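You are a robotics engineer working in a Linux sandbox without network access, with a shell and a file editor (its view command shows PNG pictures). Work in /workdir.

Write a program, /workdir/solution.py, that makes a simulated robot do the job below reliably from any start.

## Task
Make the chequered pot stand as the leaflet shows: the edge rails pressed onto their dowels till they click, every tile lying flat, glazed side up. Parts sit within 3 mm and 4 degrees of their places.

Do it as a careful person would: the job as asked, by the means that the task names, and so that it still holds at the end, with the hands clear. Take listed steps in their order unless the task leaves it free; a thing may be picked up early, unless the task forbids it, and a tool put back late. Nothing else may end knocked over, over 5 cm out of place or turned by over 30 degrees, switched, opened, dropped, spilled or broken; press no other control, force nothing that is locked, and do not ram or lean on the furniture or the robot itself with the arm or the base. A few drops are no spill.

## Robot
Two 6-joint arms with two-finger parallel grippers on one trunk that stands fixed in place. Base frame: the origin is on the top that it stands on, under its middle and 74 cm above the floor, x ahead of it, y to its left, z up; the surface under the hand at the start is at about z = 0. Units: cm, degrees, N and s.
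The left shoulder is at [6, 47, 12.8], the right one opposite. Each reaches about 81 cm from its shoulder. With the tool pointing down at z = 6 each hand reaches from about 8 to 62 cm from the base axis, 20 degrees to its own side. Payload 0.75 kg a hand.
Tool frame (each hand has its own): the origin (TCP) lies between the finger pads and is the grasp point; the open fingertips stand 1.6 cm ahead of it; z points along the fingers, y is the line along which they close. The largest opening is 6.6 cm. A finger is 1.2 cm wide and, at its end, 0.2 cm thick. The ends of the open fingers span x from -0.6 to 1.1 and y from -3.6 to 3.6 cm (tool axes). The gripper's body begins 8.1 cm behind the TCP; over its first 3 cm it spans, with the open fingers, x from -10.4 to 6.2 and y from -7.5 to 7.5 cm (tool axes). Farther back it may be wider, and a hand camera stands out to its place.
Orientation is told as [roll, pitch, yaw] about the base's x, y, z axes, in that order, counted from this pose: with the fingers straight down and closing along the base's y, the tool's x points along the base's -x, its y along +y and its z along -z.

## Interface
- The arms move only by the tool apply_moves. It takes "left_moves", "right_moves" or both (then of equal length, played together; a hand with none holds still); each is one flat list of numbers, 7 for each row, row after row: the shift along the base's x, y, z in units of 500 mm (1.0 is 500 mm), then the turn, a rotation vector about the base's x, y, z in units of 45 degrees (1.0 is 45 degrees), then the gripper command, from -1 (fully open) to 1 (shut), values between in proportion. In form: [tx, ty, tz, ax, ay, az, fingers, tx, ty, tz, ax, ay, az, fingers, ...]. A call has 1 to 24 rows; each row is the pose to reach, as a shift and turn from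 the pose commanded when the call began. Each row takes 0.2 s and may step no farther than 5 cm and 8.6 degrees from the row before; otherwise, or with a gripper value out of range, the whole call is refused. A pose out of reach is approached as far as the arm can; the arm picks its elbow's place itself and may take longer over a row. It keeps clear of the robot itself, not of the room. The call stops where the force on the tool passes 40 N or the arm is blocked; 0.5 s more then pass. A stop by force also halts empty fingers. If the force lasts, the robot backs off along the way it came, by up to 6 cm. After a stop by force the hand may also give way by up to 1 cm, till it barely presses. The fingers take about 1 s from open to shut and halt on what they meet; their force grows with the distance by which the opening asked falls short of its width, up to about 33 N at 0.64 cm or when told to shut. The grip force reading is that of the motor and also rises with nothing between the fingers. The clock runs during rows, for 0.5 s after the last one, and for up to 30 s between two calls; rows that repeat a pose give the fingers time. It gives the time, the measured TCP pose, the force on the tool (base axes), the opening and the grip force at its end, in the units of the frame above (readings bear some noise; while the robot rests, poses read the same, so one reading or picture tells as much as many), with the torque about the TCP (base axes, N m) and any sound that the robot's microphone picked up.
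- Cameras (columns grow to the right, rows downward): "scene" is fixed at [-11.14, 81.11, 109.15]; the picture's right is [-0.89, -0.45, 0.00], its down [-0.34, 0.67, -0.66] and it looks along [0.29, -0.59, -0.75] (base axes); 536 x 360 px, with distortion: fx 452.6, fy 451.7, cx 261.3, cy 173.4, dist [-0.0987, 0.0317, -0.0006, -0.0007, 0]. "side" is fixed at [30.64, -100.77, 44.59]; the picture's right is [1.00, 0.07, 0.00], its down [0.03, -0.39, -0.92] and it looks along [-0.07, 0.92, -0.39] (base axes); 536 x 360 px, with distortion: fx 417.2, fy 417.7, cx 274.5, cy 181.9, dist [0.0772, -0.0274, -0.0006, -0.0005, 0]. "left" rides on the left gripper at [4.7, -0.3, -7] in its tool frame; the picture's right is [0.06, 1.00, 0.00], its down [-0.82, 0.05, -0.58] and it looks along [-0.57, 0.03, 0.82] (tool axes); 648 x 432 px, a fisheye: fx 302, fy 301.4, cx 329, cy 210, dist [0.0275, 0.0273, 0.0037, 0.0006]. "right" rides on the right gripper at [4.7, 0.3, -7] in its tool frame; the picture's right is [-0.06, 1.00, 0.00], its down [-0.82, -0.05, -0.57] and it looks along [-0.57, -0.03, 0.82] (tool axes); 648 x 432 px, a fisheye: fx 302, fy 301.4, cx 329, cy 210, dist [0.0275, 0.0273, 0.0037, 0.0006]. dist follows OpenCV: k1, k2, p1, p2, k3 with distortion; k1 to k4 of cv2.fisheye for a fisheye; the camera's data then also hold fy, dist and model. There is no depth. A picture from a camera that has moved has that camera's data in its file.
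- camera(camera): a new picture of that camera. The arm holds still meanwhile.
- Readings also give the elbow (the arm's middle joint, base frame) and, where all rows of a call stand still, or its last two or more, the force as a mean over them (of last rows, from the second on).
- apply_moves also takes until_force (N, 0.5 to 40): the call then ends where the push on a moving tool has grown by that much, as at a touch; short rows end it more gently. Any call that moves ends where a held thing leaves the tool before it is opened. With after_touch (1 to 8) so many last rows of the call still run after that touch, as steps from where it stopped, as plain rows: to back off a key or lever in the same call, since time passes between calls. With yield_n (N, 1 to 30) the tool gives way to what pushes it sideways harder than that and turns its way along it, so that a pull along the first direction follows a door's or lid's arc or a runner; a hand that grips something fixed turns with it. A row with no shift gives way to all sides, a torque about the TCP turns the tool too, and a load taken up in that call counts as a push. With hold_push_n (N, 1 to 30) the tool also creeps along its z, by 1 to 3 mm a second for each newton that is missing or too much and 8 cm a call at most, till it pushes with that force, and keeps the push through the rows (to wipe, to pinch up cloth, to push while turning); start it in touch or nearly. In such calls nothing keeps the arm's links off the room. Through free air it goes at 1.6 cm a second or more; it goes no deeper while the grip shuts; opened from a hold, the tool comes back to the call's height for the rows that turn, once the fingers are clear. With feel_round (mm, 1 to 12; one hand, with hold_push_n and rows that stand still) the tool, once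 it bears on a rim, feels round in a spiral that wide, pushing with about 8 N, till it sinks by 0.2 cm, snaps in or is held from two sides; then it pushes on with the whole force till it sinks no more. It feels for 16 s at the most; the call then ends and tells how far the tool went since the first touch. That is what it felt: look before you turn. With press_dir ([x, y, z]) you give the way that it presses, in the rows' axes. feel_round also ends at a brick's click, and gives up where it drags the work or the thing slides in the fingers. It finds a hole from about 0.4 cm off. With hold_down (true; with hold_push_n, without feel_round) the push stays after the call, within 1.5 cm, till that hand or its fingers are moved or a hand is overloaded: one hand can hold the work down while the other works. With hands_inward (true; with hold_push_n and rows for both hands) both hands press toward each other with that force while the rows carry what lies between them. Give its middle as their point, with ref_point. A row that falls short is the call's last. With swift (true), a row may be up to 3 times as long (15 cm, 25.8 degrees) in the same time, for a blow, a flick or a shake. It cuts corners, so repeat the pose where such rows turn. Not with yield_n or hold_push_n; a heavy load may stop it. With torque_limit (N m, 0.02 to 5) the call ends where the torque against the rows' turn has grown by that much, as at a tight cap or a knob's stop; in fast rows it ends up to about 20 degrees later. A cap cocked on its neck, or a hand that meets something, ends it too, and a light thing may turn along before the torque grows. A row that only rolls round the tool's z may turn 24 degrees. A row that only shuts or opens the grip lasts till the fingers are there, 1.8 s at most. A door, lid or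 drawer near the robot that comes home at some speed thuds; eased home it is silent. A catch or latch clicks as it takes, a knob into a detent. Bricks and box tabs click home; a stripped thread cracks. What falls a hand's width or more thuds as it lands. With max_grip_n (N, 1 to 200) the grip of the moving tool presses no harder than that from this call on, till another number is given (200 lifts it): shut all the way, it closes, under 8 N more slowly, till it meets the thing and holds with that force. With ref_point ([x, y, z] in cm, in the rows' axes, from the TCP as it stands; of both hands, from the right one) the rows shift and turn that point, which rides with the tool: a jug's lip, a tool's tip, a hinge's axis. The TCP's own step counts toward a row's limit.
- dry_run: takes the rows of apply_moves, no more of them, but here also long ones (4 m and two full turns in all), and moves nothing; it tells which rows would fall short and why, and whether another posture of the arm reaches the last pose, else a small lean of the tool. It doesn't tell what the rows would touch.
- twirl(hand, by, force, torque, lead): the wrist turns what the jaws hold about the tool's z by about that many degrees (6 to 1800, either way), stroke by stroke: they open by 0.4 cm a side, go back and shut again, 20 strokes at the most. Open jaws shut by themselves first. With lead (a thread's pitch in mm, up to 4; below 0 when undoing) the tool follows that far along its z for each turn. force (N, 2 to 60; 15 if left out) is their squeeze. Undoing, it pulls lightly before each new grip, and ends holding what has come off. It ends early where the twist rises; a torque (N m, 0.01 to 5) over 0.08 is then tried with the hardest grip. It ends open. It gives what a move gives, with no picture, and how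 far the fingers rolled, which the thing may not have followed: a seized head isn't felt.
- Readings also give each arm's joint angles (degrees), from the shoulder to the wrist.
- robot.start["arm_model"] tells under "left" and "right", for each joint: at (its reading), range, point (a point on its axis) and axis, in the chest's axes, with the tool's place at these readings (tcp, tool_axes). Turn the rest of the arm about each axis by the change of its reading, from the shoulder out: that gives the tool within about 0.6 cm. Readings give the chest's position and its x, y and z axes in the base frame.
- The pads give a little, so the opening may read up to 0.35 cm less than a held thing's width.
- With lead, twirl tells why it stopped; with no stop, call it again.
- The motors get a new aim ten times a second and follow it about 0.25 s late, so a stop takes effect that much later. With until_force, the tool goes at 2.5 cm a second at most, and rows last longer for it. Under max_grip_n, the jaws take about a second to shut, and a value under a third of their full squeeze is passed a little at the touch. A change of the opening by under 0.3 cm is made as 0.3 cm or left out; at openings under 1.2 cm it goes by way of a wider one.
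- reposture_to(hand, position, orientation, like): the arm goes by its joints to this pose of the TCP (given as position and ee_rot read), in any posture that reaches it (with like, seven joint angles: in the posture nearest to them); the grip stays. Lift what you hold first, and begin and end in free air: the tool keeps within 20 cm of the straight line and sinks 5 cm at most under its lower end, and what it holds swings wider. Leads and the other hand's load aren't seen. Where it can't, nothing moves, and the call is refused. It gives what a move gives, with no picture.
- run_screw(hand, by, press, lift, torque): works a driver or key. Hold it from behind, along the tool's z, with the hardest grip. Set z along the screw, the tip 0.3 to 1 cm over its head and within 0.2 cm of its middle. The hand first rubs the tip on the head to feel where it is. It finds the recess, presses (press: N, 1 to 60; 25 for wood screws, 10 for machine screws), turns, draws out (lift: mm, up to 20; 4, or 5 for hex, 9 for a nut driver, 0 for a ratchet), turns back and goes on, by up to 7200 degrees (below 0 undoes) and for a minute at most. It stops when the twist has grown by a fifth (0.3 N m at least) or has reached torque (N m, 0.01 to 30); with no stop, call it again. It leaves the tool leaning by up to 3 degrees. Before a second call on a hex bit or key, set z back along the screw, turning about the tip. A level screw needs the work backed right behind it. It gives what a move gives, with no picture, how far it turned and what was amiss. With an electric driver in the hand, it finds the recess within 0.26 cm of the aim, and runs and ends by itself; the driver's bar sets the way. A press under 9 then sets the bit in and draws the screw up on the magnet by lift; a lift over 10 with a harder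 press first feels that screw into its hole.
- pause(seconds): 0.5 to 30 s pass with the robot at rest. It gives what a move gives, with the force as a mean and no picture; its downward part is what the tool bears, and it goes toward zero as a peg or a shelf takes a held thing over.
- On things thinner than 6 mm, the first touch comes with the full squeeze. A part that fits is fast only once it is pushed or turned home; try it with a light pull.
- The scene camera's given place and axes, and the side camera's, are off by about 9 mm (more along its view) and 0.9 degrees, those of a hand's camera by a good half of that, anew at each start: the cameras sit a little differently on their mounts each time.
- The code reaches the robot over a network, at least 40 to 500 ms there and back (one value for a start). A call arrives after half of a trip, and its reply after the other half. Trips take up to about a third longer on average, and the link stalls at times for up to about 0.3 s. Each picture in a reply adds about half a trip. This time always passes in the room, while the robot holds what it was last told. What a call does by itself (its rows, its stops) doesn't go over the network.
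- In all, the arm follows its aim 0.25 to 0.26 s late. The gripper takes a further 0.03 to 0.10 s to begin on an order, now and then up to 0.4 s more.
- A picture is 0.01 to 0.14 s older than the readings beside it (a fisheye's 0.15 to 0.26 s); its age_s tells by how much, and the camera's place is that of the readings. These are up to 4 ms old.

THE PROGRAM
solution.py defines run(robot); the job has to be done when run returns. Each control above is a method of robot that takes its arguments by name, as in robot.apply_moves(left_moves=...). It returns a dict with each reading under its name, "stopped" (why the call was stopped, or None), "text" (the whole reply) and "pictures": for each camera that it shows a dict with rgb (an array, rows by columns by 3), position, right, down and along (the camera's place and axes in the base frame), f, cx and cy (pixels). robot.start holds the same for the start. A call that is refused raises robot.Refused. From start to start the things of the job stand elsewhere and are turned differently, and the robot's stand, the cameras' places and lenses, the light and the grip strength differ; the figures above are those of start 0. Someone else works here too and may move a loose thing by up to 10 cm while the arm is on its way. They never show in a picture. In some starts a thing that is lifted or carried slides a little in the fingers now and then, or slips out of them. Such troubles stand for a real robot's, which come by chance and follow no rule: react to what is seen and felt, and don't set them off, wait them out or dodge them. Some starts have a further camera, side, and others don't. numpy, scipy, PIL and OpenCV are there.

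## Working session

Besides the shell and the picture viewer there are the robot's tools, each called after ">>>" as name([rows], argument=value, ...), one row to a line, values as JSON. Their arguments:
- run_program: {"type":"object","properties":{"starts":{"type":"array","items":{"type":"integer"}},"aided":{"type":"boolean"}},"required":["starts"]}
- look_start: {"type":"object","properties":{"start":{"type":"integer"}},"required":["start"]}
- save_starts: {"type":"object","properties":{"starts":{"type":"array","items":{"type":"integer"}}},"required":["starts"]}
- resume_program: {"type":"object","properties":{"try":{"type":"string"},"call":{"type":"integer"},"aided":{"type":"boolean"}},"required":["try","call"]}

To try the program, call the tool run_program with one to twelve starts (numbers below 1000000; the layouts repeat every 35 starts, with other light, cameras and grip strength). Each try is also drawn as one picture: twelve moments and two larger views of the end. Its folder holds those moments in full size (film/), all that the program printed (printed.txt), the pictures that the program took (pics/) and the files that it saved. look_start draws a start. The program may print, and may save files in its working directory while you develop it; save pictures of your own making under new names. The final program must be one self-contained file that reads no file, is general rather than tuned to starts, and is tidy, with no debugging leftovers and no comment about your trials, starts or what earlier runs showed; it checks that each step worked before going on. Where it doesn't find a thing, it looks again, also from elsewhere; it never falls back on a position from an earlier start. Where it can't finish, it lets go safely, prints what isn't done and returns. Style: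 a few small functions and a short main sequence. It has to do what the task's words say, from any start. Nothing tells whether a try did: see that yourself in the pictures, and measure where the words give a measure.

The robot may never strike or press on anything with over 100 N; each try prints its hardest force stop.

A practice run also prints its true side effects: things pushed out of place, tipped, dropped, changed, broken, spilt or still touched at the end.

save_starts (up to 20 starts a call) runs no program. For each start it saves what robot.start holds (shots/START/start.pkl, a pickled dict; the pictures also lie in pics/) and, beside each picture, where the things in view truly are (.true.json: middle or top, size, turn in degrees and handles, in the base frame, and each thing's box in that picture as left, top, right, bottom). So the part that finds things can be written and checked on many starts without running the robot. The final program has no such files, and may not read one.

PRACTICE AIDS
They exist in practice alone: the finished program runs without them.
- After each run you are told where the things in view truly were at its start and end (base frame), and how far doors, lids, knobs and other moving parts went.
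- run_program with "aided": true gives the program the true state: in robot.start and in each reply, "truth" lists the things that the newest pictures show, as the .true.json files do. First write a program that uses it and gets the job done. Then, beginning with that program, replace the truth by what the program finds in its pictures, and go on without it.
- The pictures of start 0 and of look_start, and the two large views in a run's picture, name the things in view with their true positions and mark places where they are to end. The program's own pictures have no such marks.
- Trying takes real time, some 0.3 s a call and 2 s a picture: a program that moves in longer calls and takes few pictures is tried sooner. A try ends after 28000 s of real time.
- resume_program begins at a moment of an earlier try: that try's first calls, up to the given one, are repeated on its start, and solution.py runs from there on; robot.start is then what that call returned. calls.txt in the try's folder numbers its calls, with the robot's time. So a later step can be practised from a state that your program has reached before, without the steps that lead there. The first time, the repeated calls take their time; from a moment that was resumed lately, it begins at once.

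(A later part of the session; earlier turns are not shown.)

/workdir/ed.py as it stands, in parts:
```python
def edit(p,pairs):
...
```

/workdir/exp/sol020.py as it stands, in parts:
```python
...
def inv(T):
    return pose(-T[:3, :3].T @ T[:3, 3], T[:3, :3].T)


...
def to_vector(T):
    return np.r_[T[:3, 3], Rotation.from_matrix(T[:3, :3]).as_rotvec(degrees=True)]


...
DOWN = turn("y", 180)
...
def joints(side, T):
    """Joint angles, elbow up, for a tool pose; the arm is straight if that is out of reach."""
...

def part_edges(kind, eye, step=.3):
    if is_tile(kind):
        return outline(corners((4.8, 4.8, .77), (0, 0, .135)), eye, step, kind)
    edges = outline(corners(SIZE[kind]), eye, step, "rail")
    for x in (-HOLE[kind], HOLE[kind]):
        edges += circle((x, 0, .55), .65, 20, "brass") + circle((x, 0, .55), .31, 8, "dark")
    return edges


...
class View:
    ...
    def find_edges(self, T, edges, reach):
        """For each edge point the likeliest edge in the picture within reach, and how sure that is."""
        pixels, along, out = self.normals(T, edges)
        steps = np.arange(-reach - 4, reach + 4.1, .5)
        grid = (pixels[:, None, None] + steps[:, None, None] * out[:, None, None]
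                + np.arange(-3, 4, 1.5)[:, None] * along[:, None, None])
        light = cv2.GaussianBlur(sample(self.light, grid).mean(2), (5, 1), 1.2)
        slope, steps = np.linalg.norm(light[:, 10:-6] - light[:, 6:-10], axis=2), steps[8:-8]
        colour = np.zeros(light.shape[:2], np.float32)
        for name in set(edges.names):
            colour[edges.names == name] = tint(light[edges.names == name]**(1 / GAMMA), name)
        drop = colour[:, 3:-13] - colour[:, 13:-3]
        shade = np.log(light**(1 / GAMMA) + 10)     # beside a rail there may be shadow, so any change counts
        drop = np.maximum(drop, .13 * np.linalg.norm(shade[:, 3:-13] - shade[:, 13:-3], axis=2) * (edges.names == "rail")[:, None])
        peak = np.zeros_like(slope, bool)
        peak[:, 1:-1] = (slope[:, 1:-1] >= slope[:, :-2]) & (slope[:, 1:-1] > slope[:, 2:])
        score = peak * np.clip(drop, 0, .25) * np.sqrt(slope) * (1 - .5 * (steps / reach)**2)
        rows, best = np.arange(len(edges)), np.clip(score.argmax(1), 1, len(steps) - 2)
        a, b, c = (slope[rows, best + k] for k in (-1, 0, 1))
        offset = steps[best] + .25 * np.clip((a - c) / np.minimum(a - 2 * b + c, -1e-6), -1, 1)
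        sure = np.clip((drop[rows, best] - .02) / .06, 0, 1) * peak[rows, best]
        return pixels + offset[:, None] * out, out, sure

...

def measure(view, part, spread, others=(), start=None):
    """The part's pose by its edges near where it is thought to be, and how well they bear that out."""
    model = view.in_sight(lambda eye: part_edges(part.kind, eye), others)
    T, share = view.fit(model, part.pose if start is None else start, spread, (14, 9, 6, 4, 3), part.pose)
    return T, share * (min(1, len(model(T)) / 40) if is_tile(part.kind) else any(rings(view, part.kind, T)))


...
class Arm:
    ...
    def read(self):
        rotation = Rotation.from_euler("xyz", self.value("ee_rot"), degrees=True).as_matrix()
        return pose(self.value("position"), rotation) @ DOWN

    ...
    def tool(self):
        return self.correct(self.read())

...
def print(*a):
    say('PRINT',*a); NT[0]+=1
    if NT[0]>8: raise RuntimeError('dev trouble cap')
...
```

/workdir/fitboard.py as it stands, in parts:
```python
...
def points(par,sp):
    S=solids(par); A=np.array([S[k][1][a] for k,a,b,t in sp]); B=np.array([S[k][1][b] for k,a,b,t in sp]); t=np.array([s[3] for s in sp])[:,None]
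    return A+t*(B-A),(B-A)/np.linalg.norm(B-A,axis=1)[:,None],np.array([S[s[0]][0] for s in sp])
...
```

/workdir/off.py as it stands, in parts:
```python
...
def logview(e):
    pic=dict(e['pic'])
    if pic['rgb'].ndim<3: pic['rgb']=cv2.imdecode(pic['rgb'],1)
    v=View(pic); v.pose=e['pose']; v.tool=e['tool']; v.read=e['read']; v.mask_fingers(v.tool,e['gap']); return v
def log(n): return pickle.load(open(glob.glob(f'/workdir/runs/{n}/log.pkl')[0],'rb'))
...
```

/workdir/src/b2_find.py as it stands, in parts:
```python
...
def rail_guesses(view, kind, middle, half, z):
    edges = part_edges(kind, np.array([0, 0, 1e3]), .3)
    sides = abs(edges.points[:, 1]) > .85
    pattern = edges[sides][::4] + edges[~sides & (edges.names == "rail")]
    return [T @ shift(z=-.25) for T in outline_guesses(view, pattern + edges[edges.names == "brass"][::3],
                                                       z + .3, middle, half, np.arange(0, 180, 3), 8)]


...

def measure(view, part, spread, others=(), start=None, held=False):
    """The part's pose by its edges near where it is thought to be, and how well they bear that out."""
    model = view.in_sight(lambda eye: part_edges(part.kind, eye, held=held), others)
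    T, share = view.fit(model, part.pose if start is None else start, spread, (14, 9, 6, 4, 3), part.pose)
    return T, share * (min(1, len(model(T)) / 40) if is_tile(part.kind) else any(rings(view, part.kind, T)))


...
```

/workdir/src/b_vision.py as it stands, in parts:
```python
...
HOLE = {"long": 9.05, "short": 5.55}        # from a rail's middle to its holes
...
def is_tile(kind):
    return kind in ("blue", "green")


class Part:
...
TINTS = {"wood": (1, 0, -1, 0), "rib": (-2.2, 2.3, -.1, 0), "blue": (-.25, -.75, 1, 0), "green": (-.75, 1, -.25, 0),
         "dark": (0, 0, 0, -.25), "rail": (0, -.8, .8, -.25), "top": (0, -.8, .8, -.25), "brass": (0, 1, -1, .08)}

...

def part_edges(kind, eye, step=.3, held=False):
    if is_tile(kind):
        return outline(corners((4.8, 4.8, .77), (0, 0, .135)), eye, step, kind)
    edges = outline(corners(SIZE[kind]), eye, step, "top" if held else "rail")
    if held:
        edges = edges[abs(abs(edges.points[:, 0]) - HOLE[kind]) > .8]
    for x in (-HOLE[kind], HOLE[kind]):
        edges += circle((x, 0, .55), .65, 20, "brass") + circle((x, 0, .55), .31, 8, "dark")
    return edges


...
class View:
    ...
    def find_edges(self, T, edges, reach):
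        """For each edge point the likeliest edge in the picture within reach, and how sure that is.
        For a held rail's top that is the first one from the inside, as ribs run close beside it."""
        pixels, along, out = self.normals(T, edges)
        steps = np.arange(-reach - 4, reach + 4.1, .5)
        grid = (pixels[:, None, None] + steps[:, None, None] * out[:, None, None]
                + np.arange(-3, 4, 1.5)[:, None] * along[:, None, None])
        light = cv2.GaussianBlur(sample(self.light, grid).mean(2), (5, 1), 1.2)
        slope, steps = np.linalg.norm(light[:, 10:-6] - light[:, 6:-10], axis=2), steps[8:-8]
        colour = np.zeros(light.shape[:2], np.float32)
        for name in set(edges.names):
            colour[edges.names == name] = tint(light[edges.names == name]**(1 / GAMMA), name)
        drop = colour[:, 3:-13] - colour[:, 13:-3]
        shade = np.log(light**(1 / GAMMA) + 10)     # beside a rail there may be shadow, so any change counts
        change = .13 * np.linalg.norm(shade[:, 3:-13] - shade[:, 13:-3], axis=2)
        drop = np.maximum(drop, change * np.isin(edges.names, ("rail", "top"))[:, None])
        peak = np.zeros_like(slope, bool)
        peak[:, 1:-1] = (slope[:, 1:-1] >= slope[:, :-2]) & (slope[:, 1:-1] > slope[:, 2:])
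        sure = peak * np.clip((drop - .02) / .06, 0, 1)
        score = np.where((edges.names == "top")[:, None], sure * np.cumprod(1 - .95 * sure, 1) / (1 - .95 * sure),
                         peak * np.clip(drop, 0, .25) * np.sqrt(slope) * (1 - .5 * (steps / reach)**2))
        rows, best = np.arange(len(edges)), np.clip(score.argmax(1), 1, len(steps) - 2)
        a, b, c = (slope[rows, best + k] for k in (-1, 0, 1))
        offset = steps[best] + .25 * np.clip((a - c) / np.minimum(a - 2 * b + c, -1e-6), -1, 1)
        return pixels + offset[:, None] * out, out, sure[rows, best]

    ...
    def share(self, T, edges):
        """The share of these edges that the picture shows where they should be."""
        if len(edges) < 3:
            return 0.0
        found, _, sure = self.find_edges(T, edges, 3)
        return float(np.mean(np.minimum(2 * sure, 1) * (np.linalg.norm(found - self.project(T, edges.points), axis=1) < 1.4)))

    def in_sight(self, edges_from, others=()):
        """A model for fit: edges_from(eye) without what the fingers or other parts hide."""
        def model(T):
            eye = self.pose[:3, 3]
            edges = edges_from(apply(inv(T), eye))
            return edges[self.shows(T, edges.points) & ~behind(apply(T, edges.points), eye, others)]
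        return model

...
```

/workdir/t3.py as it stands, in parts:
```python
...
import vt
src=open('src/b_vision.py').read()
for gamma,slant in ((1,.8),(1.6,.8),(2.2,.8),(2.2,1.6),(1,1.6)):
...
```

```bash
cd /workdir; cat src/f_fit.py src/g_main.py; cat exp/dbg.py; cat mk.sh; cat off.py; cat ed.py; cat /tmp/b.py
```

```text
# ---------------------------------------------------------------- fitting a part

DOWEL, RIDGE = 1.05, .5     # heights over the board that a rail and a tile have to pass
FEEL = [(0, 0), (1, 0), (-1, 0), (0, 1), (1, 1), (-1, 1), (0, -1), (-1, -1), (1, -1), (0, 0)]


def line_up(scene, arm, place, rim):
    """Steer the held part over its place by sight. Returns the tool's pose with the part level with the rim."""
    cost, quarter = best_drop(scene, arm, place.kind, scene.board @ place.pose, inv(arm.held.pose))
    if cost == np.inf:
        raise Trouble(f"the {NAME[place.kind]} can't be fitted as it is held")

    def above(board, height):
        return board @ shift(z=height) @ place.pose @ quarter @ inv(arm.held.pose)

    board, height = scene.board, 4.5
    for _ in range(6):
        if height > 3:
            go(scene, arm, above(board, height), 2.5)
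        else:
            arm.glide(above(board, height + .8), .9)
            arm.glide(above(board, height))
        view, aimed = arm.look(), above(board, height)
        see_held(arm, view)
        board = see_board(scene, arm, view)
        if board is None:
            board, height = locate_board(scene, arm), 4.5
        elif distance(above(board, height), aimed) < (1.5 if height > 3 else .5):
            if height < 3:
                arm.settle(arm.raised(above(board, rim), .35), .07 if is_tile(place.kind) else .06, 6)
                return above(board, rim)
            height = 1.8
    raise Trouble(f"the {NAME[place.kind]} can't be lined up")


def sink(arm, touch, depth):
    """Lower the tool below its pose at the rim. While the part is caught there, slide it about under a light load."""
    drift, wind = np.zeros(3), 0.0
    for spot in FEEL:
        for _ in range(3):
            arm.push(pose(drift) @ arm.raised(touch, -depth), wind)
            miss = difference(touch, arm.tool())[:3]
            if miss[2] > .6 * depth:
                return True
            wind = min(wind + .15, max(.9 - depth, 0))
            miss = (miss + (touch @ DOWN)[:3, :2] @ spot * .15) * (1, 1, 0)
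            size = np.linalg.norm(miss)
            drift += miss * np.clip(1.3 * size, .1, .25) / size
            if size < .06:
                break
    return False


def inspect(scene, arm, place, view):
    """A part's pose from its place, as a shift and turn; None if it isn't seen there."""
    board = see_board(scene, arm, view, [Part(place.kind, scene.board @ place.pose)])
    if board is None:
        return None
    part = Part(place.kind, board @ place.pose)
    spread = (.5, .5, .3, 5, 5, 5) if is_tile(place.kind) else (.5, .5, .3, 1, 3, 2)
    seen, share = measure(view, part, spread, scene.others(place))
    return to_vector(inv(part.pose) @ seen) if share > .5 else None


def back_off(arm):
    arm.gap = OPEN
    arm.travel(shift(z=3.5) @ arm.tool(), speed=1.5)
    return arm.look()


def fingertips_on(scene, arm, part, spots=(0,)):
    """Bring the shut fingertips just over the part's top. Returns the tool's pose where they touch it."""
    tools = [(cost, part.pose @ Q @ shift(z=bite(part.kind, hold)) @ hold) for Q in quarters(part.kind)
             for lean, cost in LEANS.items() for hold in (grip(part.kind, lean, along) for along in spots)]
    touch = min(tools, key=lambda option: option[0] + strain(scene, arm, option[1])
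                + angle(option[1], arm.tool()) / 60)[1]
    arm.gap = 0
    go(scene, arm, shift(z=4) @ touch)
    arm.glide(shift(z=1.4) @ touch, .9)
    arm.settle(arm.raised(touch, .4), .15, 3)
    return touch


def clicked(arm):
    return arm.sounds.rfind("snap") > arm.sounds.rfind("pop") or "click" in arm.sounds


def press_home(scene, arm, place):
    """Press the rail with the fingertips, harder and harder, until it clicks."""
    for along in (0, .6 * HOLE[place.kind], -.6 * HOLE[place.kind]):
        if clicked(arm):
            return
        touch = fingertips_on(scene, arm, Part(place.kind, scene.board @ place.pose @ shift(along, 0, .2)))
        for wind in np.arange(.8, 14, .6):
            arm.push(touch, wind)
            if clicked(arm) or arm.value("force")[2] > 31 or np.linalg.norm(arm.value("force")) > 35:
                break
        arm.rise(2.5)
    if not clicked(arm):
        raise Trouble(f"the {NAME[place.kind]} doesn't click")


def fit_rail(scene, arm, place):
    arm.sounds = ""
    for _ in range(4):
        if sink(arm, line_up(scene, arm, place, DOWEL), .7):
            break
        arm.rise(1.5)
    else:
        raise Trouble(f"the {NAME[place.kind]} doesn't go onto its dowels")
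    arm.push(arm.tool())
    release(arm, 2.6)
    off = inspect(scene, arm, place, back_off(arm))
    if not clicked(arm) and (off is None or abs(off[1]) > .25 or abs(off[0]) > .4 or off[2] > .85 or abs(off[4:]).max() > 2):
        raise Trouble(f"the {NAME[place.kind]} isn't on its dowels")
    press_home(scene, arm, place)
    scene.fitted.append(place)


def lies_flat(off):
    return off is not None and np.hypot(*off[:2]) < .25 and off[2] < .25 and np.hypot(*off[3:5]) < 3 and abs(off[5]) < 3


def nudge(scene, arm, place, off):
    """Draw a tile that rides on a rib towards its pocket, with the fingertips on its glaze."""
    tile = scene.board @ place.pose @ from_vector(off)
    touch = fingertips_on(scene, arm, Part(place.kind, level(*tile[:3, 3], heading(tile))))
    arm.push(touch, .6)
    way = (scene.board @ place.pose - tile)[:3, 3] * (1, 1, 0)
    goal = pose(way * (1 + .12 / (np.linalg.norm(way) + .01))) @ arm.tool()
    drift = np.zeros(3)
    for _ in range(4):
        drift += difference(goal, arm.tool())[:3] * (1, 1, 0)
        arm.push(pose(drift) @ touch, .8)
    arm.rise(2.5)


def bed_tile(scene, arm, place):
    """See that the tile under the hand lies in its pocket, and help it in if it doesn't."""
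    for _ in range(5):
        off = inspect(scene, arm, place, back_off(arm))
        if lies_flat(off):
            scene.fitted.append(place)
            return
        if off is None or np.hypot(*off[:2]) > 1.2:
            break
        nudge(scene, arm, place, off)
    raise Trouble(f"the {NAME[place.kind]} doesn't lie in its pocket")


def lay_tile(scene, arm, place):
    touch = line_up(scene, arm, place, RIDGE)
    sink(arm, touch, RIDGE - np.clip(bite(place.kind, inv(arm.held.pose)) - .42, .17, .38))
    release(arm, 4.95)
    bed_tile(scene, arm, place)


# ---------------------------------------------------------------- the job

def next_step(scene):
    places = scene.open_places()
    places = [place for place in places if place.kind == places[0].kind]
    search(scene, places[0].kind)
    arm, part, hold, place = choose(scene, places)
    pick_up(scene, arm, part, hold, place)
    if place is None:
        put_down(scene, arm, scene.arms[arm is scene.arms[0]])
    elif is_tile(place.kind):
        lay_tile(scene, arm, place)
    else:
        fit_rail(scene, arm, place)


def free_hand(scene):
    """Lift the working hand clear, and lay down what it still holds."""
    arm = scene.active
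    if arm.held and not holding(arm):
        arm.held = None
    arm.rise(2)
    if arm.held:
        put_down(scene, arm, arm)
    arm.gap = OPEN


def recover(scene):
    """Free the hand and see what has become of things near it."""
    spot = scene.active.tool()[:2, 3]
    free_hand(scene)
    look_round(scene, scene.active, [(*spot, 45)])


def assemble(scene):
    setbacks, troubled = 0, False
    while scene.open_places():
        try:
            if troubled:
                recover(scene)
            troubled = False
            next_step(scene)
        except Trouble as trouble:
            setbacks, troubled = setbacks + 1, True
            if setbacks > 20:
                raise
            print(f"Setback: {trouble}.")


def run(robot):
    scene = Scene(robot)
    for arm in scene.arms:
        park(scene, arm)
    calibrate(scene)
    survey(scene)
    assemble(scene)
    park(scene, scene.active)


# ---- development wrapper
import pickle, time, traceback, copy, sys
LOG=[]; OUT=open('out.txt','w'); np.set_printoptions(linewidth=200,suppress=True,precision=2)
SC=[None]; TRUTH=[None]; NP=[0]; NC=[0]; NOW=[0]
def say(*a): OUT.write(' '.join([f'[{NC[0]} {NOW[0]}]']+[str(x) for x in a])+'\n'); OUT.flush()
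NT=[0]
def print(*a):
    say('PRINT',*a); NT[0]+=1
    if NT[0]>8: raise RuntimeError('dev trouble cap')
def snap():
    s=SC[0]
    if s is None: return None
    return dict(begun=s.begun,board=s.board,leaflet=s.leaflet,loose=[(p.kind,p.pose) for p in s.loose],fitted=[(p.kind,p.pose) for p in s.fitted],active=s.active and s.active.name,
      arms={a.name:dict({k:copy.copy(v) for k,v in a.__dict__.items() if k not in('robot','reply','held')},held=a.held and (a.held.kind,a.held.pose.copy())) for a in s.arms})
class Rb:
    def __init__(s,r): s.r=r; s.start=r.start; s.Refused=r.Refused
    def apply_moves(s,**k):
        R=s.r.apply_moves(**k); NC[0]+=1; NOW[0]=R['time']
        if R['time']>1700: raise RuntimeError('dev time cap')
        for k in R:
            if 'reach' in k: say('   !!',k,R[k])
        if R.get('heard') or R['stopped']: say('   !!',R.get('heard'),(R['stopped'] or '')[:150])
        return R
    def camera(s,**k):
        s.last=s.r.camera(**k); NC[0]+=1; NP[0]+=1; TRUTH[0]=s.last.get('truth')
        if s.last.get('heard'): say('   !! camera heard',s.last['heard'])
        return s.last
def stack(): return '>'.join(f.name for f in traceback.extract_stack() if f.name in TRACK)
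_play=Arm.play; _look=Arm.look
def play(self,poses):
    try: _play(self,poses)
    finally: LOG.append(dict(tag='play',call=NC[0],n=self.name,aim=self.aim,read=self.read(),tool=self.tool(),bias=self.bias.copy(),reply={k:v for k,v in self.reply.items() if k not in('truth','pictures','text')},rows=len(poses),where=stack()))
def look(self):
    v=_look(self); r=self.robot.last; pic=dict(r['pictures'][self.name]); pic['rgb']=cv2.imencode('.png',pic['rgb'])[1]
    LOG.append(dict(tag='pic',call=NC[0],k=NP[0],n=self.name,pic=pic,pose=v.pose,tool=v.tool,read=v.read,gap=self.opening()+(.1 if self.held else 0),truth=TRUTH[0],held=self.held and (self.held.kind,self.held.pose.copy()),where=stack(),time=NOW[0],scene=snap()))
    return v
Arm.play=play; Arm.look=look
_init=Scene.__init__
def init(self,robot): _init(self,robot); SC[0]=self
Scene.__init__=init
def dump(): pickle.dump(LOG,open('log.pkl','wb'))
TRACK={'calibrate','survey','search','pick_up','put_down','line_up','sink','press_home','nudge','recover','back_off','release','locate_board','settle','park','check_all'}
def wrap(name,after=None,before=None):
    f=globals()[name]
    def g(*a,**k):
        if before: before(*a,**k)
        r=f(*a,**k)
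        if after: after(r,*a,**k)
        return r
    globals()[name]=g
def near(T):
    if not TRUTH[0]: return ''
    t=min(TRUTH[0],key=lambda t:np.linalg.norm(T[:3,3]-t['centre'])); return f"truth {t['name'][:5]} {t['centre']} yaw {t['yaw']} tilt {t['tilt']}"
wrap('fit_errors',lambda r,s,g:say('calib',round(r,2),len(g),to_vector(s.board)[[0,1,5]],*[(a.error,round(a.mount_share,2)) for a in s.arms]))
wrap('survey',lambda r,s:say('survey',{k:sum(p.kind==k for p in s.loose) for k in SIZE}))
wrap('look_round',lambda r,s,a,sp,*k:len(sp)==1 and say(' look_round',a.name,np.round(sp[0]),{k:sum(p.kind==k for p in s.loose) for k in SIZE}))
wrap('next_step',before=lambda s:LOG.append(dict(tag='step',call=NC[0],scene=snap())))
wrap('choose',lambda r,s,p:say('JOB',r[0].name,r[1].kind,r[1].pose[:3,3],'tilt',round(tilt(r[1].pose)),'->',r[3] and r[3].pose[:2,3],'lean',round(to_vector(r[2]@DOWN)[4]),'x',r[2][0,3].round(1)))
wrap('pick_up',lambda r,s,a,p,h,pl:say('  held pic',NP[0],'tilt was',round(tilt(p.pose)),to_vector(h@a.held.pose),'bite',round(bite(p.kind,inv(a.held.pose)),2),a.opening()))
_held=see_held
def see_held(arm,view,just_taken=False):
    b=arm.held.pose; _held(arm,view,just_taken); d=to_vector(inv(b)@arm.held.pose)
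    if not just_taken and (abs(d[:3]).max()>.1 or abs(d[3:]).max()>1): say('  held changed pic',NP[0],d)
_mb=measure_board; LASTQ=[0]
def measure_board(*a,**k):
    r=_mb(*a,**k); LASTQ[0]=max(LASTQ[0],r[1]); return r
_sb=see_board
def see_board(scene,arm,view,*a):
    b=scene.board; LASTQ[0]=0; r=_sb(scene,arm,view,*a)
    if r is None or LASTQ[0]<.7 or distance(r,b)>.25: say('  board pic',NP[0],round(LASTQ[0],2),r is not None and difference(r,b))
    return r
wrap('line_up',lambda r,s,a,p,rim:say('  lined',difference(a.tool(),a.raised(r,.35))))
_sink=sink
def sink(arm,touch,depth):
    n=NC[0]; r=_sink(arm,touch,depth); say('  sink',r,'steps',NC[0]-n,'depth',round(depth,2),difference(arm.tool(),touch)[:3],arm.value('force')); return r
wrap('inspect',lambda r,s,a,p,v:say('  inspect pic',NP[0],r,near(s.board@p.pose)))
wrap('press_home',lambda r,s,a,p:say('  pressed',[e['reply'][a.name+'_force'] for e in LOG if e['tag']=='play' and e['reply'].get('heard')][-1:]))
_run=run
def run(robot):
    try: _run(Rb(robot))
    except BaseException: say(traceback.format_exc()); raise
    finally: say('END cpu',round(time.process_time())); dump()
#!/bin/bash
# mk.sh [extra files]: build solution.py
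cd /workdir; cat src/{a_geometry,b_vision,b2_find,c_arm,d_scene,e_pick,f_fit,g_main}.py "$@" > solution.py; python3 -m py_compile solution.py && wc -l solution.py
import pickle,sys
import glob
for f in ('a_geometry','b_vision','b2_find','c_arm','d_scene','e_pick','f_fit','g_main'): exec(open(f'/workdir/src/{f}.py').read())
from tools import sheet,load,truth,zoom,gam
np.set_printoptions(linewidth=200,suppress=True,precision=2)
class Fake:
    def __init__(s,start): s.start=start
def draw(v,T,edges,k=1.0,im=None,col=(255,0,0)):
    if im is None: im=cv2.resize((255*(v.image/255.)**.7).astype(np.uint8),None,fx=k,fy=k,interpolation=cv2.INTER_CUBIC)
    for p in v.project(T,edges.points): cv2.circle(im,tuple(int(a*8) for a in np.clip((p+.5)*k-.5,-1e4,1e4)),8,col,-1,cv2.LINE_AA,3)
    return im
def logview(e):
    pic=dict(e['pic'])
    if pic['rgb'].ndim<3: pic['rgb']=cv2.imdecode(pic['rgb'],1)
    v=View(pic); v.pose=e['pose']; v.tool=e['tool']; v.read=e['read']; v.mask_fingers(v.tool,e['gap']); return v
def log(n): return pickle.load(open(glob.glob(f'/workdir/runs/{n}/log.pkl')[0],'rb'))
def pics(n): return {e['k']:e for e in log(n) if e['tag']=='pic'}
def scene_of(st):
    sc=Scene.__new__(Scene); sc.begun=st.get('begun',True); sc.board=st['board']; sc.leaflet=st['leaflet']; sc.loose=[Part(*p) for p in st['loose']]; sc.fitted=[Part(*p) for p in st['fitted']]; sc.arms=[]; sc.active=None
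    for n,d in st['arms'].items():
        a=Arm.__new__(Arm); a.__dict__.update(d); a.held=d['held'] and Part(*d['held']); a.opening=lambda a=a:a.held.size[1]-.1 if a.held else a.gap; sc.arms.append(a)
        if n==st['active']: sc.active=a
    return sc
def edit(p,pairs):
    p='/workdir/src/'+p; s=open(p).read()
    for a,b in pairs:
        if isinstance(a,tuple):
            i=s.index(a[0]); j=s.index(a[1],i) if a[1] else len(s); s=s[:i]+b+s[j:]
        else:
            assert s.count(a)==1,(p,a,s.count(a)); s=s.replace(a,b)
    open(p,'w').write(s)
exec(open('/workdir/off.py').read())
B=[]
for run in sys.argv[1:]:
  for e in log(run):
    if e['tag']=='play' and e['where'].endswith('settle'): B.append(e['bias'])
    if e['tag']!='pic' or not e['held']: continue
    v=logview(e); kind=e['held'][0]
    if e['where'].endswith('pick_up'): H=e['held'][1]; first=True
    else: first=False
    p=Part(kind,v.tool@H)
    T,s=measure(v,p,(.6,.02,.5,3,6,3) if first else (.6,.005,.5,1.5,6,1.5),held=True)
    s0=v.share(p.pose,v.in_sight(lambda eye:part_edges(kind,eye,held=True))(p.pose))
    d=to_vector(inv(p.pose)@T)
    ch=first or s0<s-.1
    if not is_tile(kind) or (not first and (ch or abs(d[4])>1)): print(run[-1],e['k'],kind,'FIRST' if first else '     ',round(s0,2),round(s,2),d,'*' if ch else '')
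    if ch: H=inv(v.tool)@T
B=np.array(B); print(np.percentile(B,(0,2,50,98,100),axis=0))
```

```bash
cd /workdir; python3 - <<'E'
from ed import edit
edit('b_vision.py',[(', "top": (0, -.8, .8, -.25)',''),
('def part_edges(kind, eye, step=.3, held=False):','def part_edges(kind, eye, step=.3):'),
('''"top" if held else "rail")
    if held:
        edges = edges[abs(abs(edges.points[:, 0]) - HOLE[kind]) > .8]
''','''"rail")
'''),
('''and how sure that is.
        For a held rail's top that is the first one from the inside, as ribs run close beside it."""''','''and how sure that is."""'''),
('np.isin(edges.names, ("rail", "top"))','(edges.names == "rail")'),
(('        score = np.where((edges.names == "top")','        rows, best'),'        score = peak * np.clip(drop, 0, .25) * np.sqrt(slope) * (1 - .5 * (steps / reach)**2)\n'),
])
edit('b2_find.py',[(', start=None, held=False):',', start=None):'),('part_edges(part.kind, eye, held=held)','part_edges(part.kind, eye)')])
E
cat > /tmp/b.py <<'E'
exec(open('/workdir/off.py').read())
for run in sys.argv[1:]:
  for e in log(run):
    if e['tag']!='pic' or not e['held']: continue
    v=logview(e); kind=e['held'][0]
    if e['where'].endswith('pick_up'): H=e['held'][1]; first=True
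    else: first=False
    p=Part(kind,v.tool@H)
    T,s=measure(v,p,(.6,.15,.5,4,6,4) if first else (.6,.004,.5,.7,6,.7))
    s0=v.share(p.pose,v.in_sight(lambda eye:part_edges(kind,eye))(p.pose))
    d=to_vector(inv(p.pose)@T)
    ch=first or s0<s-.1
    if ch: H=inv(v.tool)@T
    if not is_tile(kind) or (not first and (ch or abs(d[4])>1)): print(run[-1],e['k'],kind,'FIRST' if first else '     ',round(s0,2),round(s,2),d,'*' if ch else ' ', to_vector(DOWN@H)[[0,1,2]])
E
ls runs; python3 /tmp/b.py 020_start0 020_start2 020_start4
```

```text
003_start3
004_start0
005_start0
005_start1
006_start0
007_start0
008_start0
008_start1
009_start2
010_start2
011_start2
012_start2
013_start2
014_start2
015_start2
016_start2
017_start2
018_start2
019_start0
019_start2
020_start0
020_start2
020_start4
0 22 long FIRST 0.29 0.92 [ 0.13  0.08 -0.1  -0.62  0.03 -0.11] * [-0.18 -0.   -1.69]
0 23 long       0.94 0.94 [-0.    0.   -0.01 -0.06 -0.06  0.01]   [-0.18 -0.   -1.69]
0 24 long       0.77 0.78 [ 0.01 -0.    0.01  0.17  0.12  0.04]   [-0.18 -0.   -1.69]
0 28 long FIRST 0.11 0.85 [ 0.2   0.12 -0.07 -0.19  0.42  0.26] * [-4.67 -0.02 -3.92]
0 29 long       0.77 0.84 [-0.    0.   -0.25 -0.05 -3.14 -0.08]   [-4.67 -0.02 -3.92]
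0 30 long       0.77 0.84 [ 0.    0.   -0.27 -0.06 -3.19 -0.1 ]   [-4.67 -0.02 -3.92]
0 34 short FIRST 0.16 1.0 [ 0.06 -0.17 -0.07  0.3  -0.01 -0.08] * [-0.25 -0.   -1.61]
0 35 short       0.96 0.94 [-0.03  0.    0.02 -0.21 -0.08 -0.02]   [-0.25 -0.   -1.61]
0 36 short       0.87 0.88 [ 0.03  0.    0.03 -0.15  0.89 -0.08]   [-0.25 -0.   -1.61]
0 40 short FIRST 0.19 0.84 [ 0.16  0.07 -0.08 -0.32  0.6   0.72] * [-1.91 -0.03 -2.61]
0 41 short       0.83 0.83 [ 0.01  0.    0.03 -0.02  0.33 -0.12]   [-1.91 -0.03 -2.61]
0 42 short       0.62 0.78 [ 0.02  0.   -0.14 -0.36 -2.89 -0.5 ] * [-1.83 -0.03 -2.73]
0 43 short       0.86 0.86 [ 0.    0.   -0.02 -0.45 -0.25 -0.06]   [-1.83 -0.03 -2.73]
0 44 short       0.85 0.86 [ 0.02  0.   -0.07 -0.42 -0.51 -0.12]   [-1.83 -0.03 -2.73]
0 45 short       0.91 0.86 [ 0.01  0.    0.   -0.42 -0.03 -0.07]   [-1.83 -0.03 -2.73]
0 46 short       0.91 0.86 [ 0.01  0.   -0.03 -0.45 -0.31 -0.08]   [-1.83 -0.03 -2.73]
0 47 short       0.91 0.83 [ 0.03  0.   -0.09 -0.41 -0.66 -0.13]   [-1.83 -0.03 -2.73]
0 48 short       0.91 0.86 [ 0.02  0.   -0.01 -0.4  -0.11 -0.08]   [-1.83 -0.03 -2.73]
0 49 short       0.89 0.84 [ 0.02  0.   -0.03 -0.43 -0.25 -0.08]   [-1.83 -0.03 -2.73]
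0 50 short       0.91 0.83 [ 0.04  0.   -0.08 -0.43 -0.58 -0.13]   [-1.83 -0.03 -2.73]
0 51 short       0.91 0.84 [ 0.03  0.   -0.03 -0.42 -0.19 -0.09]   [-1.83 -0.03 -2.73]
0 52 short       0.88 0.83 [ 0.03  0.   -0.03 -0.42 -0.2  -0.08]   [-1.83 -0.03 -2.73]
0 53 short       0.91 0.83 [ 0.05  0.   -0.1  -0.41 -0.7  -0.14]   [-1.83 -0.03 -2.73]
0 54 short       0.91 0.85 [ 0.04  0.   -0.03 -0.31  0.06  0.08]   [-1.83 -0.03 -2.73]
0 55 short       0.89 0.85 [ 0.05  0.   -0.07 -0.35 -0.33  0.07]   [-1.83 -0.03 -2.73]
0 56 short       0.77 0.83 [ 0.06  0.   -0.18 -0.47 -2.38 -0.14]   [-1.83 -0.03 -2.73]
0 57 short       0.68 0.85 [ 0.06 -0.   -0.16  0.15 -1.72  0.43] * [-1.7  -0.03 -2.84]
0 58 short       0.82 0.82 [ 0.   -0.   -0.04  0.09 -0.44 -0.01]   [-1.7  -0.03 -2.84]
0 62 short FIRST 0.21 0.91 [-0.02  0.08  0.07 -0.45 -0.38 -0.34] * [-2.27  0.04 -2.22]
0 63 short       0.75 0.75 [ 0.02 -0.   -0.04  0.11 -0.17  0.07]   [-2.27  0.04 -2.22]
0 64 short       0.74 0.76 [ 0.07 -0.   -0.03  0.12  0.26  0.11]   [-2.27  0.04 -2.22]
0 65 short       0.75 0.73 [-0.02 -0.   -0.07  0.07 -0.93  0.17]   [-2.27  0.04 -2.22]
0 66 short       0.8 0.76 [-0.03 -0.   -0.06  0.08 -0.84  0.18]   [-2.27  0.04 -2.22]
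0 67 short       0.65 0.66 [-0.    0.    0.38 -0.04  2.81  0.13]   [-2.27  0.04 -2.22]
0 68 short       0.78 0.76 [-0.02 -0.   -0.08  0.06 -0.98  0.2 ]   [-2.27  0.04 -2.22]
0 69 short       0.72 0.74 [-0.01 -0.   -0.13  0.07 -1.22  0.21]   [-2.27  0.04 -2.22]
0 70 short       0.6 0.72 [-0.01  0.    0.39 -0.07  2.79  0.15] * [-2.41  0.05 -1.86]
0 71 short       0.52 0.7 [ 0.02 -0.   -0.52  0.11 -4.18  0.1 ] * [-2.24  0.04 -2.35]
0 75 short FIRST 0.31 0.92 [ 0.17  0.06 -0.02 -0.3   0.75 -0.1 ] * [-0.27  0.02 -1.42]
0 76 short       0.89 0.91 [ 0.13 -0.   -0.    0.23  0.81  0.23]   [-0.27  0.02 -1.42]
0 77 short       0.89 0.89 [ 0.01  0.   -0.02 -0.09 -0.17 -0.03]   [-0.27  0.02 -1.42]
0 78 short       0.79 0.89 [ 0.04 -0.   -0.01  0.06  0.5  -0.22]   [-0.27  0.02 -1.42]
0 79 short       0.39 0.85 [-0.03 -0.    0.    0.02  5.17 -0.1 ] * [-0.3   0.02 -1.43]
0 83 short FIRST 0.9 0.95 [ 0.1   0.   -0.1  -0.24 -0.25  0.12] * [-0.4   0.   -1.53]
0 84 short       0.92 0.9 [ 0.02  0.   -0.03 -0.   -0.13 -0.03]   [-0.4   0.   -1.53]
0 85 short       0.87 0.86 [ 0.04 -0.   -0.02  0.02 -0.42 -0.05]   [-0.4   0.   -1.53]
0 86 short       0.79 0.94 [ 0.02 -0.    0.03  0.15  1.46  0.39] * [-0.39 -0.   -1.49]
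0 87 short       0.94 0.91 [ 0.01 -0.    0.    0.11 -0.13 -0.  ]   [-0.39 -0.   -1.49]
0 88 short       0.26 0.91 [ 0.01 -0.    0.08  0.09  2.14  1.25] * [-0.4  -0.   -1.41]
0 89 short       0.95 0.98 [ 0.04 -0.    0.    0.1   0.31 -0.  ]   [-0.4  -0.   -1.41]
0 90 short       0.65 0.96 [ 0.06 -0.    0.04  0.06  2.74 -0.09] * [-0.35  0.   -1.35]
0 91 short       0.98 0.96 [ 0.   -0.    0.    0.07  0.02 -0.05]   [-0.35  0.   -1.35]
0 95 short FIRST 0.89 0.98 [ 0.16  0.01 -0.12 -0.63  0.14 -0.02] * [-0.16 -0.   -1.61]
0 96 short       0.96 0.98 [ 0.02  0.   -0.03 -0.07 -0.17  0.06]   [-0.16 -0.   -1.61]
0 97 short       0.83 0.84 [-0.   -0.   -0.03  0.04 -0.28  0.03]   [-0.16 -0.   -1.61]
0 122 blue       0.04 1.0 [ 0.03 -0.   -0.35  0.03 -4.03  0.04] * [-0.02 -0.01 -2.15]
0 139 blue       0.68 0.94 [-0.06 -0.    0.05 -0.09 -0.62  0.06] * [-0.33 -0.01 -1.3 ]
0 151 green       0.38 1.0 [-0.05  0.   -0.23  0.08  1.13  0.2 ] * [-0.16 -0.01 -1.88]
0 152 green       0.9 0.9 [ 0.   -0.    0.12  0.04  2.95  0.05]   [-0.16 -0.01 -1.88]
0 163 green       0.9 0.92 [-0.    0.    0.01 -0.07  1.05  0.13]   [-0.12  0.01 -1.7 ]
0 169 green       0.9 0.91 [-0.03  0.    0.04  0.02 -1.27  0.07]   [-0.31 -0.01 -1.72]
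0 170 green       0.96 0.96 [-0.02  0.    0.03  0.01 -1.16  0.04]   [-0.31 -0.01 -1.72]
0 175 green       0.85 0.86 [ 0.01 -0.   -0.01 -0.08  1.91  0.11]   [-0.09  0.01 -1.73]
2 22 long FIRST 0.19 1.0 [ 0.1  -0.19 -0.07  0.72 -0.29 -0.12] * [-0.3   0.02 -1.38]
2 23 long       1.0 1.0 [ 0.03  0.    0.02 -0.05  0.21 -0.02]   [-0.3   0.02 -1.38]
2 24 long       0.99 0.99 [ 0.06 -0.   -0.04  0.19 -0.   -0.03]   [-0.3   0.02 -1.38]
2 28 long FIRST 0.21 0.99 [-0.1   0.14 -0.05 -0.82 -0.06  0.12] * [-2.85 -0.01 -2.52]
2 29 long       0.99 0.99 [-0.01  0.    0.05 -0.12  0.16 -0.06]   [-2.85 -0.01 -2.52]
2 30 long       0.97 0.96 [ 0.02 -0.   -0.03  0.02 -0.08 -0.08]   [-2.85 -0.01 -2.52]
2 37 short FIRST 0.61 1.0 [ 0.09 -0.04 -0.1  -0.16 -0.11 -0.09] * [-0.2  -0.01 -1.75]
2 38 short       0.93 0.86 [-0.03  0.    0.03 -0.08  0.33 -0.01]   [-0.2  -0.01 -1.75]
2 39 short       0.85 0.84 [ 0.1   0.    0.01 -0.04  1.58 -0.12]   [-0.2  -0.01 -1.75]
2 43 short FIRST 0.91 1.0 [ 0.09 -0.01 -0.1  -0.15  0.04 -0.06] * [-0.08 -0.01 -1.71]
2 46 short FIRST 0.47 0.86 [-0.02 -0.05  0.03  0.26 -0.1  -0.39] * [-0.35  0.01 -1.45]
2 47 short       0.84 0.81 [-0.01 -0.    0.01  0.15  0.48  0.04]   [-0.35  0.01 -1.45]
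2 48 short       0.76 0.79 [-0.   -0.    0.04  0.34  0.05 -0.  ]   [-0.35  0.01 -1.45]
2 60 blue       0.72 0.89 [-0.05  0.    0.09 -0.03 -2.82  0.03] * [-0.41  0.01 -1.68]
2 105 green       0.96 0.87 [-0.02  0.    0.04 -0.01 -2.13 -0.07]   [-0.28 -0.01 -1.67]
2 111 green       0.92 0.94 [ 0.    0.   -0.02 -0.03  1.32  0.05]   [-0.37 -0.   -1.7 ]
2 117 green       0.87 0.89 [-0.01 -0.    0.12  0.08  2.47 -0.04]   [-0.28  0.01 -1.76]
2 123 green       0.9 0.91 [-0.01 -0.    0.04 -0.02  1.23  0.11]   [-0.32  0.01 -1.83]
4 22 long FIRST 0.86 1.0 [-0.   -0.02  0.01  0.01 -0.51 -0.02] * [-0.37  0.   -1.49]
4 23 long       0.99 1.0 [ 0.07  0.    0.02 -0.04  0.41  0.01]   [-0.37  0.   -1.49]
4 24 long       0.98 0.98 [-0.01 -0.    0.02  0.12  0.13  0.01]   [-0.37  0.   -1.49]
4 28 long FIRST 0.24 1.0 [-0.01  0.13 -0.01 -0.93  0.06  0.22] * [-0.32 -0.01 -1.53]
4 29 long       0.99 0.99 [-0.01  0.    0.04 -0.01  0.24 -0.  ]   [-0.32 -0.01 -1.53]
4 30 long       0.95 0.95 [-0.03 -0.    0.12  0.24  0.6  -0.  ]   [-0.32 -0.01 -1.53]
4 34 short FIRST 0.84 0.91 [ 0.07 -0.01 -0.05 -0.14 -0.31 -0.01] * [-0.25 -0.   -1.58]
4 35 short       0.9 0.9 [-0.    0.    0.02 -0.19  0.19 -0.02]   [-0.25 -0.   -1.58]
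4 36 short       0.75 0.75 [ 0.    0.    0.02 -0.22  0.22 -0.01]   [-0.25 -0.   -1.58]
4 40 short FIRST 0.19 0.92 [ 0.06 -0.06 -0.07  0.68 -0.66  0.01] * [-0.34  0.   -1.69]
4 43 short FIRST 0.21 0.91 [-0.08 -0.08  0.    0.45 -0.48 -0.48] * [-0.37  0.01 -1.66]
4 44 short       0.82 0.82 [ 0.01 -0.    0.    0.14  0.32  0.02]   [-0.37  0.01 -1.66]
4 45 short       0.85 0.93 [ 0.06 -0.    0.05  0.33  1.28  0.09]   [-0.37  0.01 -1.66]
4 106 green       0.93 0.91 [-0.    0.    0.   -0.02 -1.08  0.03]   [-0.36 -0.01 -1.83]
```

```bash
cd /workdir; grep '^\[' runs/020_start0/out.txt | cut -c1-150 | sed -n 1,100p | grep -v 'board pic' | head -90; grep -h pressed runs/020_start*/out.txt
```

```text
[21 41.0] calib 0.43 8 [37.18 -5.19 -0.21] (array([ 0.37,  0.02,  0.06, -2.17, -0.24,  1.28, -0.14,  0.23,  0.12]), 0.92) (array([-0.91, -0.39, -0.03,
[42 83.5] survey {'blue': 6, 'green': 6, 'long': 2, 'short': 2}
[42 83.5] JOB left long [47.37 22.64  1.86] tilt 0 -> [-8.9  0. ] lean 20 x 0.9
[52 104.9]   held pic 22 tilt was 1 [ 0.13 -0.   -0.05 -0.69  0.05  0.04] bite 0.63 1.71
[57 115.1]   held changed pic 24 [-0.14 -0.08  0.45  1.09  2.04  0.39]
[60 123.7]   lined [-0.06 -0.    0.01 -0.07  0.15 -0.  ]
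[63 126.7]   sink True steps 3 depth 0.7 [-0.08  0.13 -0.5 ] [-2.7  3.9  4.6]
[69 131.9]   inspect pic 25 [ 0.13  0.06  0.01  0.01 -0.13 -0.02] truth long  [28.0, -4.9, 3.5] yaw -90.0 tilt 0
[76 141.9]    !! snap 
[77 143.5]   pressed [[-2.4, 10.7, 19.9]]
[77 143.5] JOB left long [41.9  22.68  1.84] tilt 1 -> [8.9 0. ] lean 28 x 6.1
[86 157.7]   held pic 28 tilt was 0 [ 0.09 -0.02  0.15 -0.53  0.52  0.2 ] bite 0.78 1.68
[88 162.2]   held changed pic 29 [-0.    0.   -0.26 -0.27 -3.18 -0.11]
[93 173.7]   lined [-0.04 -0.04 -0.07  0.06 -0.01 -0.  ]
[105 185.3]   sink True steps 12 depth 0.7 [ 0.06 -0.01 -0.61] [ 2.7 -2.2  4.7]
[111 190.5]   inspect pic 31 [-0.18  0.02  0.68 -1.04  0.38  0.09] truth long  [46.0, -5.1, 3.5] yaw -91.0 tilt 0
[115 199.2]    !! snap 
[116 200.8]   pressed [[9.5, -6.4, 13.8]]
[116 200.8] JOB right short [ 47.   -37.35   1.69] tilt 0 -> [  0.  -11.5] lean 20 x 0.9
[126 221.7]   held pic 34 tilt was 1 [ 0.09 -0.    0.04  0.4  -0.14 -0.13] bite 0.73 1.71
[137 249.3]   lined [ 0.01 -0.02  0.    0.04  0.02 -0.07]
[142 254.3]   sink True steps 5 depth 0.7 [ 0.07  0.02 -0.66] [-4.1 -1.1  6.1]
[148 259.4]   inspect pic 37 [-0.03 -0.02  0.02  0.02  0.04 -0.22] truth short [36.9, -16.6, 3.5] yaw 89.0 tilt 0
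[153 267.4]    !! snap 
[154 268.7]   pressed [[-4.3, -4.8, 12.5]]
[154 268.7] JOB right short [ 41.46 -37.24   1.84] tilt 0 -> [ 0.  11.5] lean 28 x 3.1
[163 284.1]   held pic 40 tilt was 0 [ 0.15 -0.03  0.01 -0.6   0.55  0.62] bite 0.67 1.68
[206 412.8]   held changed pic 56 [ 0.05 -0.01 -0.3   0.34 -5.35  0.29]
[211 426.4] PRINT Setback: the short rail can't be lined up.
[220 442.2]  look_round right [36.  0. 45.] {'blue': 6, 'green': 6, 'long': 0, 'short': 1}
[220 442.2] JOB left short [42.22 -3.34  3.85] tilt 0 -> [ 0.  11.5] lean 20 x 2.9
[230 463.6]   held pic 62 tilt was 0 [-0.01  0.04  0.17 -0.31 -0.21 -0.38] bite 0.86 1.68
[233 474.2]   held changed pic 63 [-0.01 -0.04  0.18  0.25  1.29  0.42]
[251 507.3] PRINT Setback: the board isn't to be seen.
[260 524.4]  look_round left [36. 24. 45.] {'blue': 6, 'green': 6, 'long': 0, 'short': 1}
[260 524.4] JOB left short [37.36 -3.17  3.85] tilt 0 -> [ 0.  11.5] lean 20 x 0.9
[269 539.3]   held pic 75 tilt was 1 [ 0.13  0.02  0.23 -0.45  0.78 -0.02] bite 0.91 1.71
[274 549.3]   held changed pic 77 [-0.15 -0.09  0.49  0.6   2.86  0.5 ]
[278 560.9]   lined [ 0.02  0.    0.07 -0.11 -0.06  0.12]
[308 589.8]   sink False steps 30 depth 0.7 [ 0.35  0.07 -0.37] [ 7.4 -0.1 18.3]
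[311 591.9]   held changed pic 78 [-0.03 -0.06  0.31  0.61  4.01  0.39]
[314 596.9]   held changed pic 79 [-0.48 -0.04  0.27  0.71  1.97 -0.49]
[320 614.9]   lined [ 0.13  0.07  0.49 -0.14 -0.41  0.24]
[344 638.4]    !! None stopped in row 2 (left hand): the force on the tool passed its limit at 40 N (the readings are from after the stop); the comman
[344 638.4] PRINT Setback: stopped in row 2 (left hand): the force on the tool passed its limit at 40 N (the readings are from after the stop); the co
[352 657.0]    !! pop 
[353 657.0]  look_round left [39.  6. 45.] {'blue': 6, 'green': 6, 'long': 0, 'short': 1}
[353 657.0] JOB left short [32.36 -3.36  3.85] tilt 0 -> [ 0.  11.5] lean 20 x 0.9
[362 672.4]   held pic 83 tilt was 1 [-0.02  0.    0.18 -0.25  0.32 -0.13] bite 0.85 1.71
[370 695.8]   lined [-0.01 -0.02 -0.02  0.04  0.06 -0.05]
[397 721.6]   sink False steps 27 depth 0.7 [-0.01  0.27 -0.37] [-4.4  1.9  4.3]
[400 724.0]   held changed pic 86 [ 0.01 -0.    0.06  0.17  1.62  0.41]
[405 736.0]   lined [-0.05  0.03 -0.06  0.13  0.22 -0.05]
[435 764.7]   sink False steps 30 depth 0.7 [-0.    0.41 -0.23] [-3.8  2.5  4.6]
[438 767.0]   held changed pic 88 [0.01 0.01 0.06 0.35 2.26 1.26]
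[442 776.4]   lined [-0.02 -0.01  0.07 -0.04 -0.08 -0.04]
[472 805.1]   sink False steps 30 depth 0.7 [ 0.07  0.36 -0.22] [-6.4  2.9  5.8]
[475 807.4]   held changed pic 90 [ 0.04 -0.    0.04 -0.1   2.54 -0.1 ]
[480 819.5]   lined [-0.   -0.02  0.02  0.11 -0.08  0.15]
[508 846.4]   sink False steps 28 depth 0.7 [ 0.05  0.35 -0.2 ] [-5.1  0.3  6.1]
[509 847.7] PRINT Setback: the short rail doesn't go onto its dowels.
[519 870.8]  look_round left [38.  8. 45.] {'blue': 6, 'green': 6, 'long': 0, 'short': 1}
[519 870.8] JOB left short [32.18 -2.44  3.85] tilt 0 -> [ 0.  11.5] lean 10 x 0.6
[528 885.0]   held pic 95 tilt was 1 [ 0.19 -0.   -0.06 -0.58  0.05  0.05] bite 0.62 1.71
[533 894.8]   held changed pic 97 [-0.05 -0.06  0.32  0.73  2.99  0.61]
[534 897.5]   lined [ 0.02  0.03  0.09  0.03 -0.24 -0.16]
[536 899.6]   sink True steps 2 depth 0.7 [-0.05  0.04 -0.43] [0.  1.  5.4]
[542 904.7]   inspect pic 98 [-0.04  0.04  0.01 -0.02 -0.91 -0.05] truth short [37.5, 7.1, 3.5] yaw 85.0 tilt 0
[548 914.0]    !! snap 
[549 915.6]   pressed [[1.2, -0.3, 19.2]]
[549 915.6] JOB left blue [32.87 15.38  1.63] tilt 1 -> [-5.2  7.8] lean 10 x 0.6
[558 929.0]   held pic 101 tilt was 0 [ 0.1   0.01  0.19  0.01 -0.22 -0.04] bite 0.8 4.69
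[565 943.0]   lined [-0.    0.03 -0.06 -0.01  0.14 -0.05]
[566 944.0]   sink True steps 1 depth 0.15 [-0.09  0.02 -0.29] [-2.7  5.6  0.2]
[571 948.5]   inspect pic 104 [ 0.07 -0.08 -0.13  0.12  1.41 -0.15] truth blue  [32.0, 3.9, 3.4] yaw -95.0 tilt 0
[571 948.5] JOB left blue [32.87 23.42  1.83] tilt 3 -> [0.  2.6] lean 20 x 0.9
[585 979.4]   held pic 109 tilt was 1 [ 0.17  0.01  0.11 -0.01 -0.31 -0.07] bite 0.72 4.69
[592 996.3]   lined [ 0.02 -0.01  0.04 -0.07  0.07  0.05]
[593 997.3]   sink True steps 1 depth 0.21 [-0.05 -0.01 -0.19] [-1.   2.   2.6]
[598 1001.7]   inspect pic 112 [0.09 0.04 0.22 0.19 0.15 0.  ] truth blue  [36.8, -1.7, 3.4] yaw 176.0 tilt 0
[598 1001.7] JOB left blue [18.64 33.08  1.62] tilt 22 -> [5.2 7.8] lean 20 x 0.9
[609 1023.8]   held pic 115 tilt was 20 [ 0.1   0.01  0.1   0.07 -1.24  0.16] bite 0.71 4.69
[619 1050.0]   lined [ 0.04  0.01  0.06  0.18 -0.19 -0.17]
[620 1050.9]   sink True steps 1 depth 0.22 [-0.14 -0.04 -0.32] [-2.4  3.1  0.6]
[625 1055.3]   inspect pic 118 [-0.06 -0.17  0.05  0.35 -1.39 -0.34] truth blue  [42.4, 3.0, 3.4] yaw 85.0 tilt 0
[77 143.5]   pressed [[-2.4, 10.7, 19.9]]
[116 200.8]   pressed [[9.5, -6.4, 13.8]]
[154 268.7]   pressed [[-4.3, -4.8, 12.5]]
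[549 915.6]   pressed [[1.2, -0.3, 19.2]]
[78 155.5]   pressed [[2.4, -4.6, 15.8]]
[115 230.6]   pressed [[-11.9, 11.5, 11.2]]
[158 313.7]   pressed [[-5.1, -7.3, 16.2]]
[205 408.1]   pressed [[3.1, -1.2, 13.8]]
[71 137.8]   pressed [[-4.5, 10.1, 12.0]]
[107 204.1]   pressed [[-9.0, 9.3, 13.9]]
[142 264.3]   pressed [[-6.6, -10.6, 23.1]]
[194 364.2]   pressed [[-6.0, 7.1, 24.5]]
```

```bash
cd /workdir; cat > /tmp/c.py <<'E'
exec(open('/workdir/off.py').read())
B=[];R=[]
for run in ('020_start0','020_start2','020_start4','019_start0','019_start2'):
  L=log(run)
  for e,f in zip(L,L[1:]):
    if e['tag']=='play' and e['where'].endswith('settle') and not (f['tag']=='play' and f['where'].endswith('settle')):
        s=1 if e['n']=='left' else -1
        B.append(joints(s,e['aim'])-joints(s,e['read']))
B=np.array(B); print(len(B)); print(np.percentile(B,(0,2,10,50,90,98,100),axis=0)); print(np.sort(B[:,1])[-12:])
E
python3 /tmp/c.py; grep -n "heard\|snap" runs/020_start2/printed.txt | head -3; python3 - <<'E'
exec(open('/workdir/off.py').read())
for e in log('020_start0'):
    if e['tag']=='play' and (e['reply'].get('heard') or e['reply']['stopped']): print(e['call'],e['reply'].get('heard'),e['reply']['stopped'],e['where'])
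E
```

```text
139
[[-0.61 -1.1  -2.2  -2.28 -4.74 -3.25]
 [-0.5  -0.86 -1.82 -1.46 -4.5  -2.31]
 [-0.33 -0.53 -1.21 -1.28 -3.07 -1.75]
 [ 0.2   0.85 -0.01 -0.09 -0.53 -0.12]
 [ 0.75  1.93  1.67  1.97  0.75  1.04]
 [ 1.01  3.43  3.4   2.55  1.    1.76]
 [ 1.3   4.02  3.9   3.03  1.55  3.05]]
[1.97 2.01 2.02 2.08 2.23 2.28 2.49 3.3  3.4  3.52 3.99 4.02]
76 snap None press_home
115 snap None press_home
153 snap None press_home
344 None stopped in row 2 (left hand): the force on the tool passed its limit at 40 N (the readings are from after the stop); the commanded pose is now the measured one sink>sink
352 pop None recover
548 snap None press_home
```

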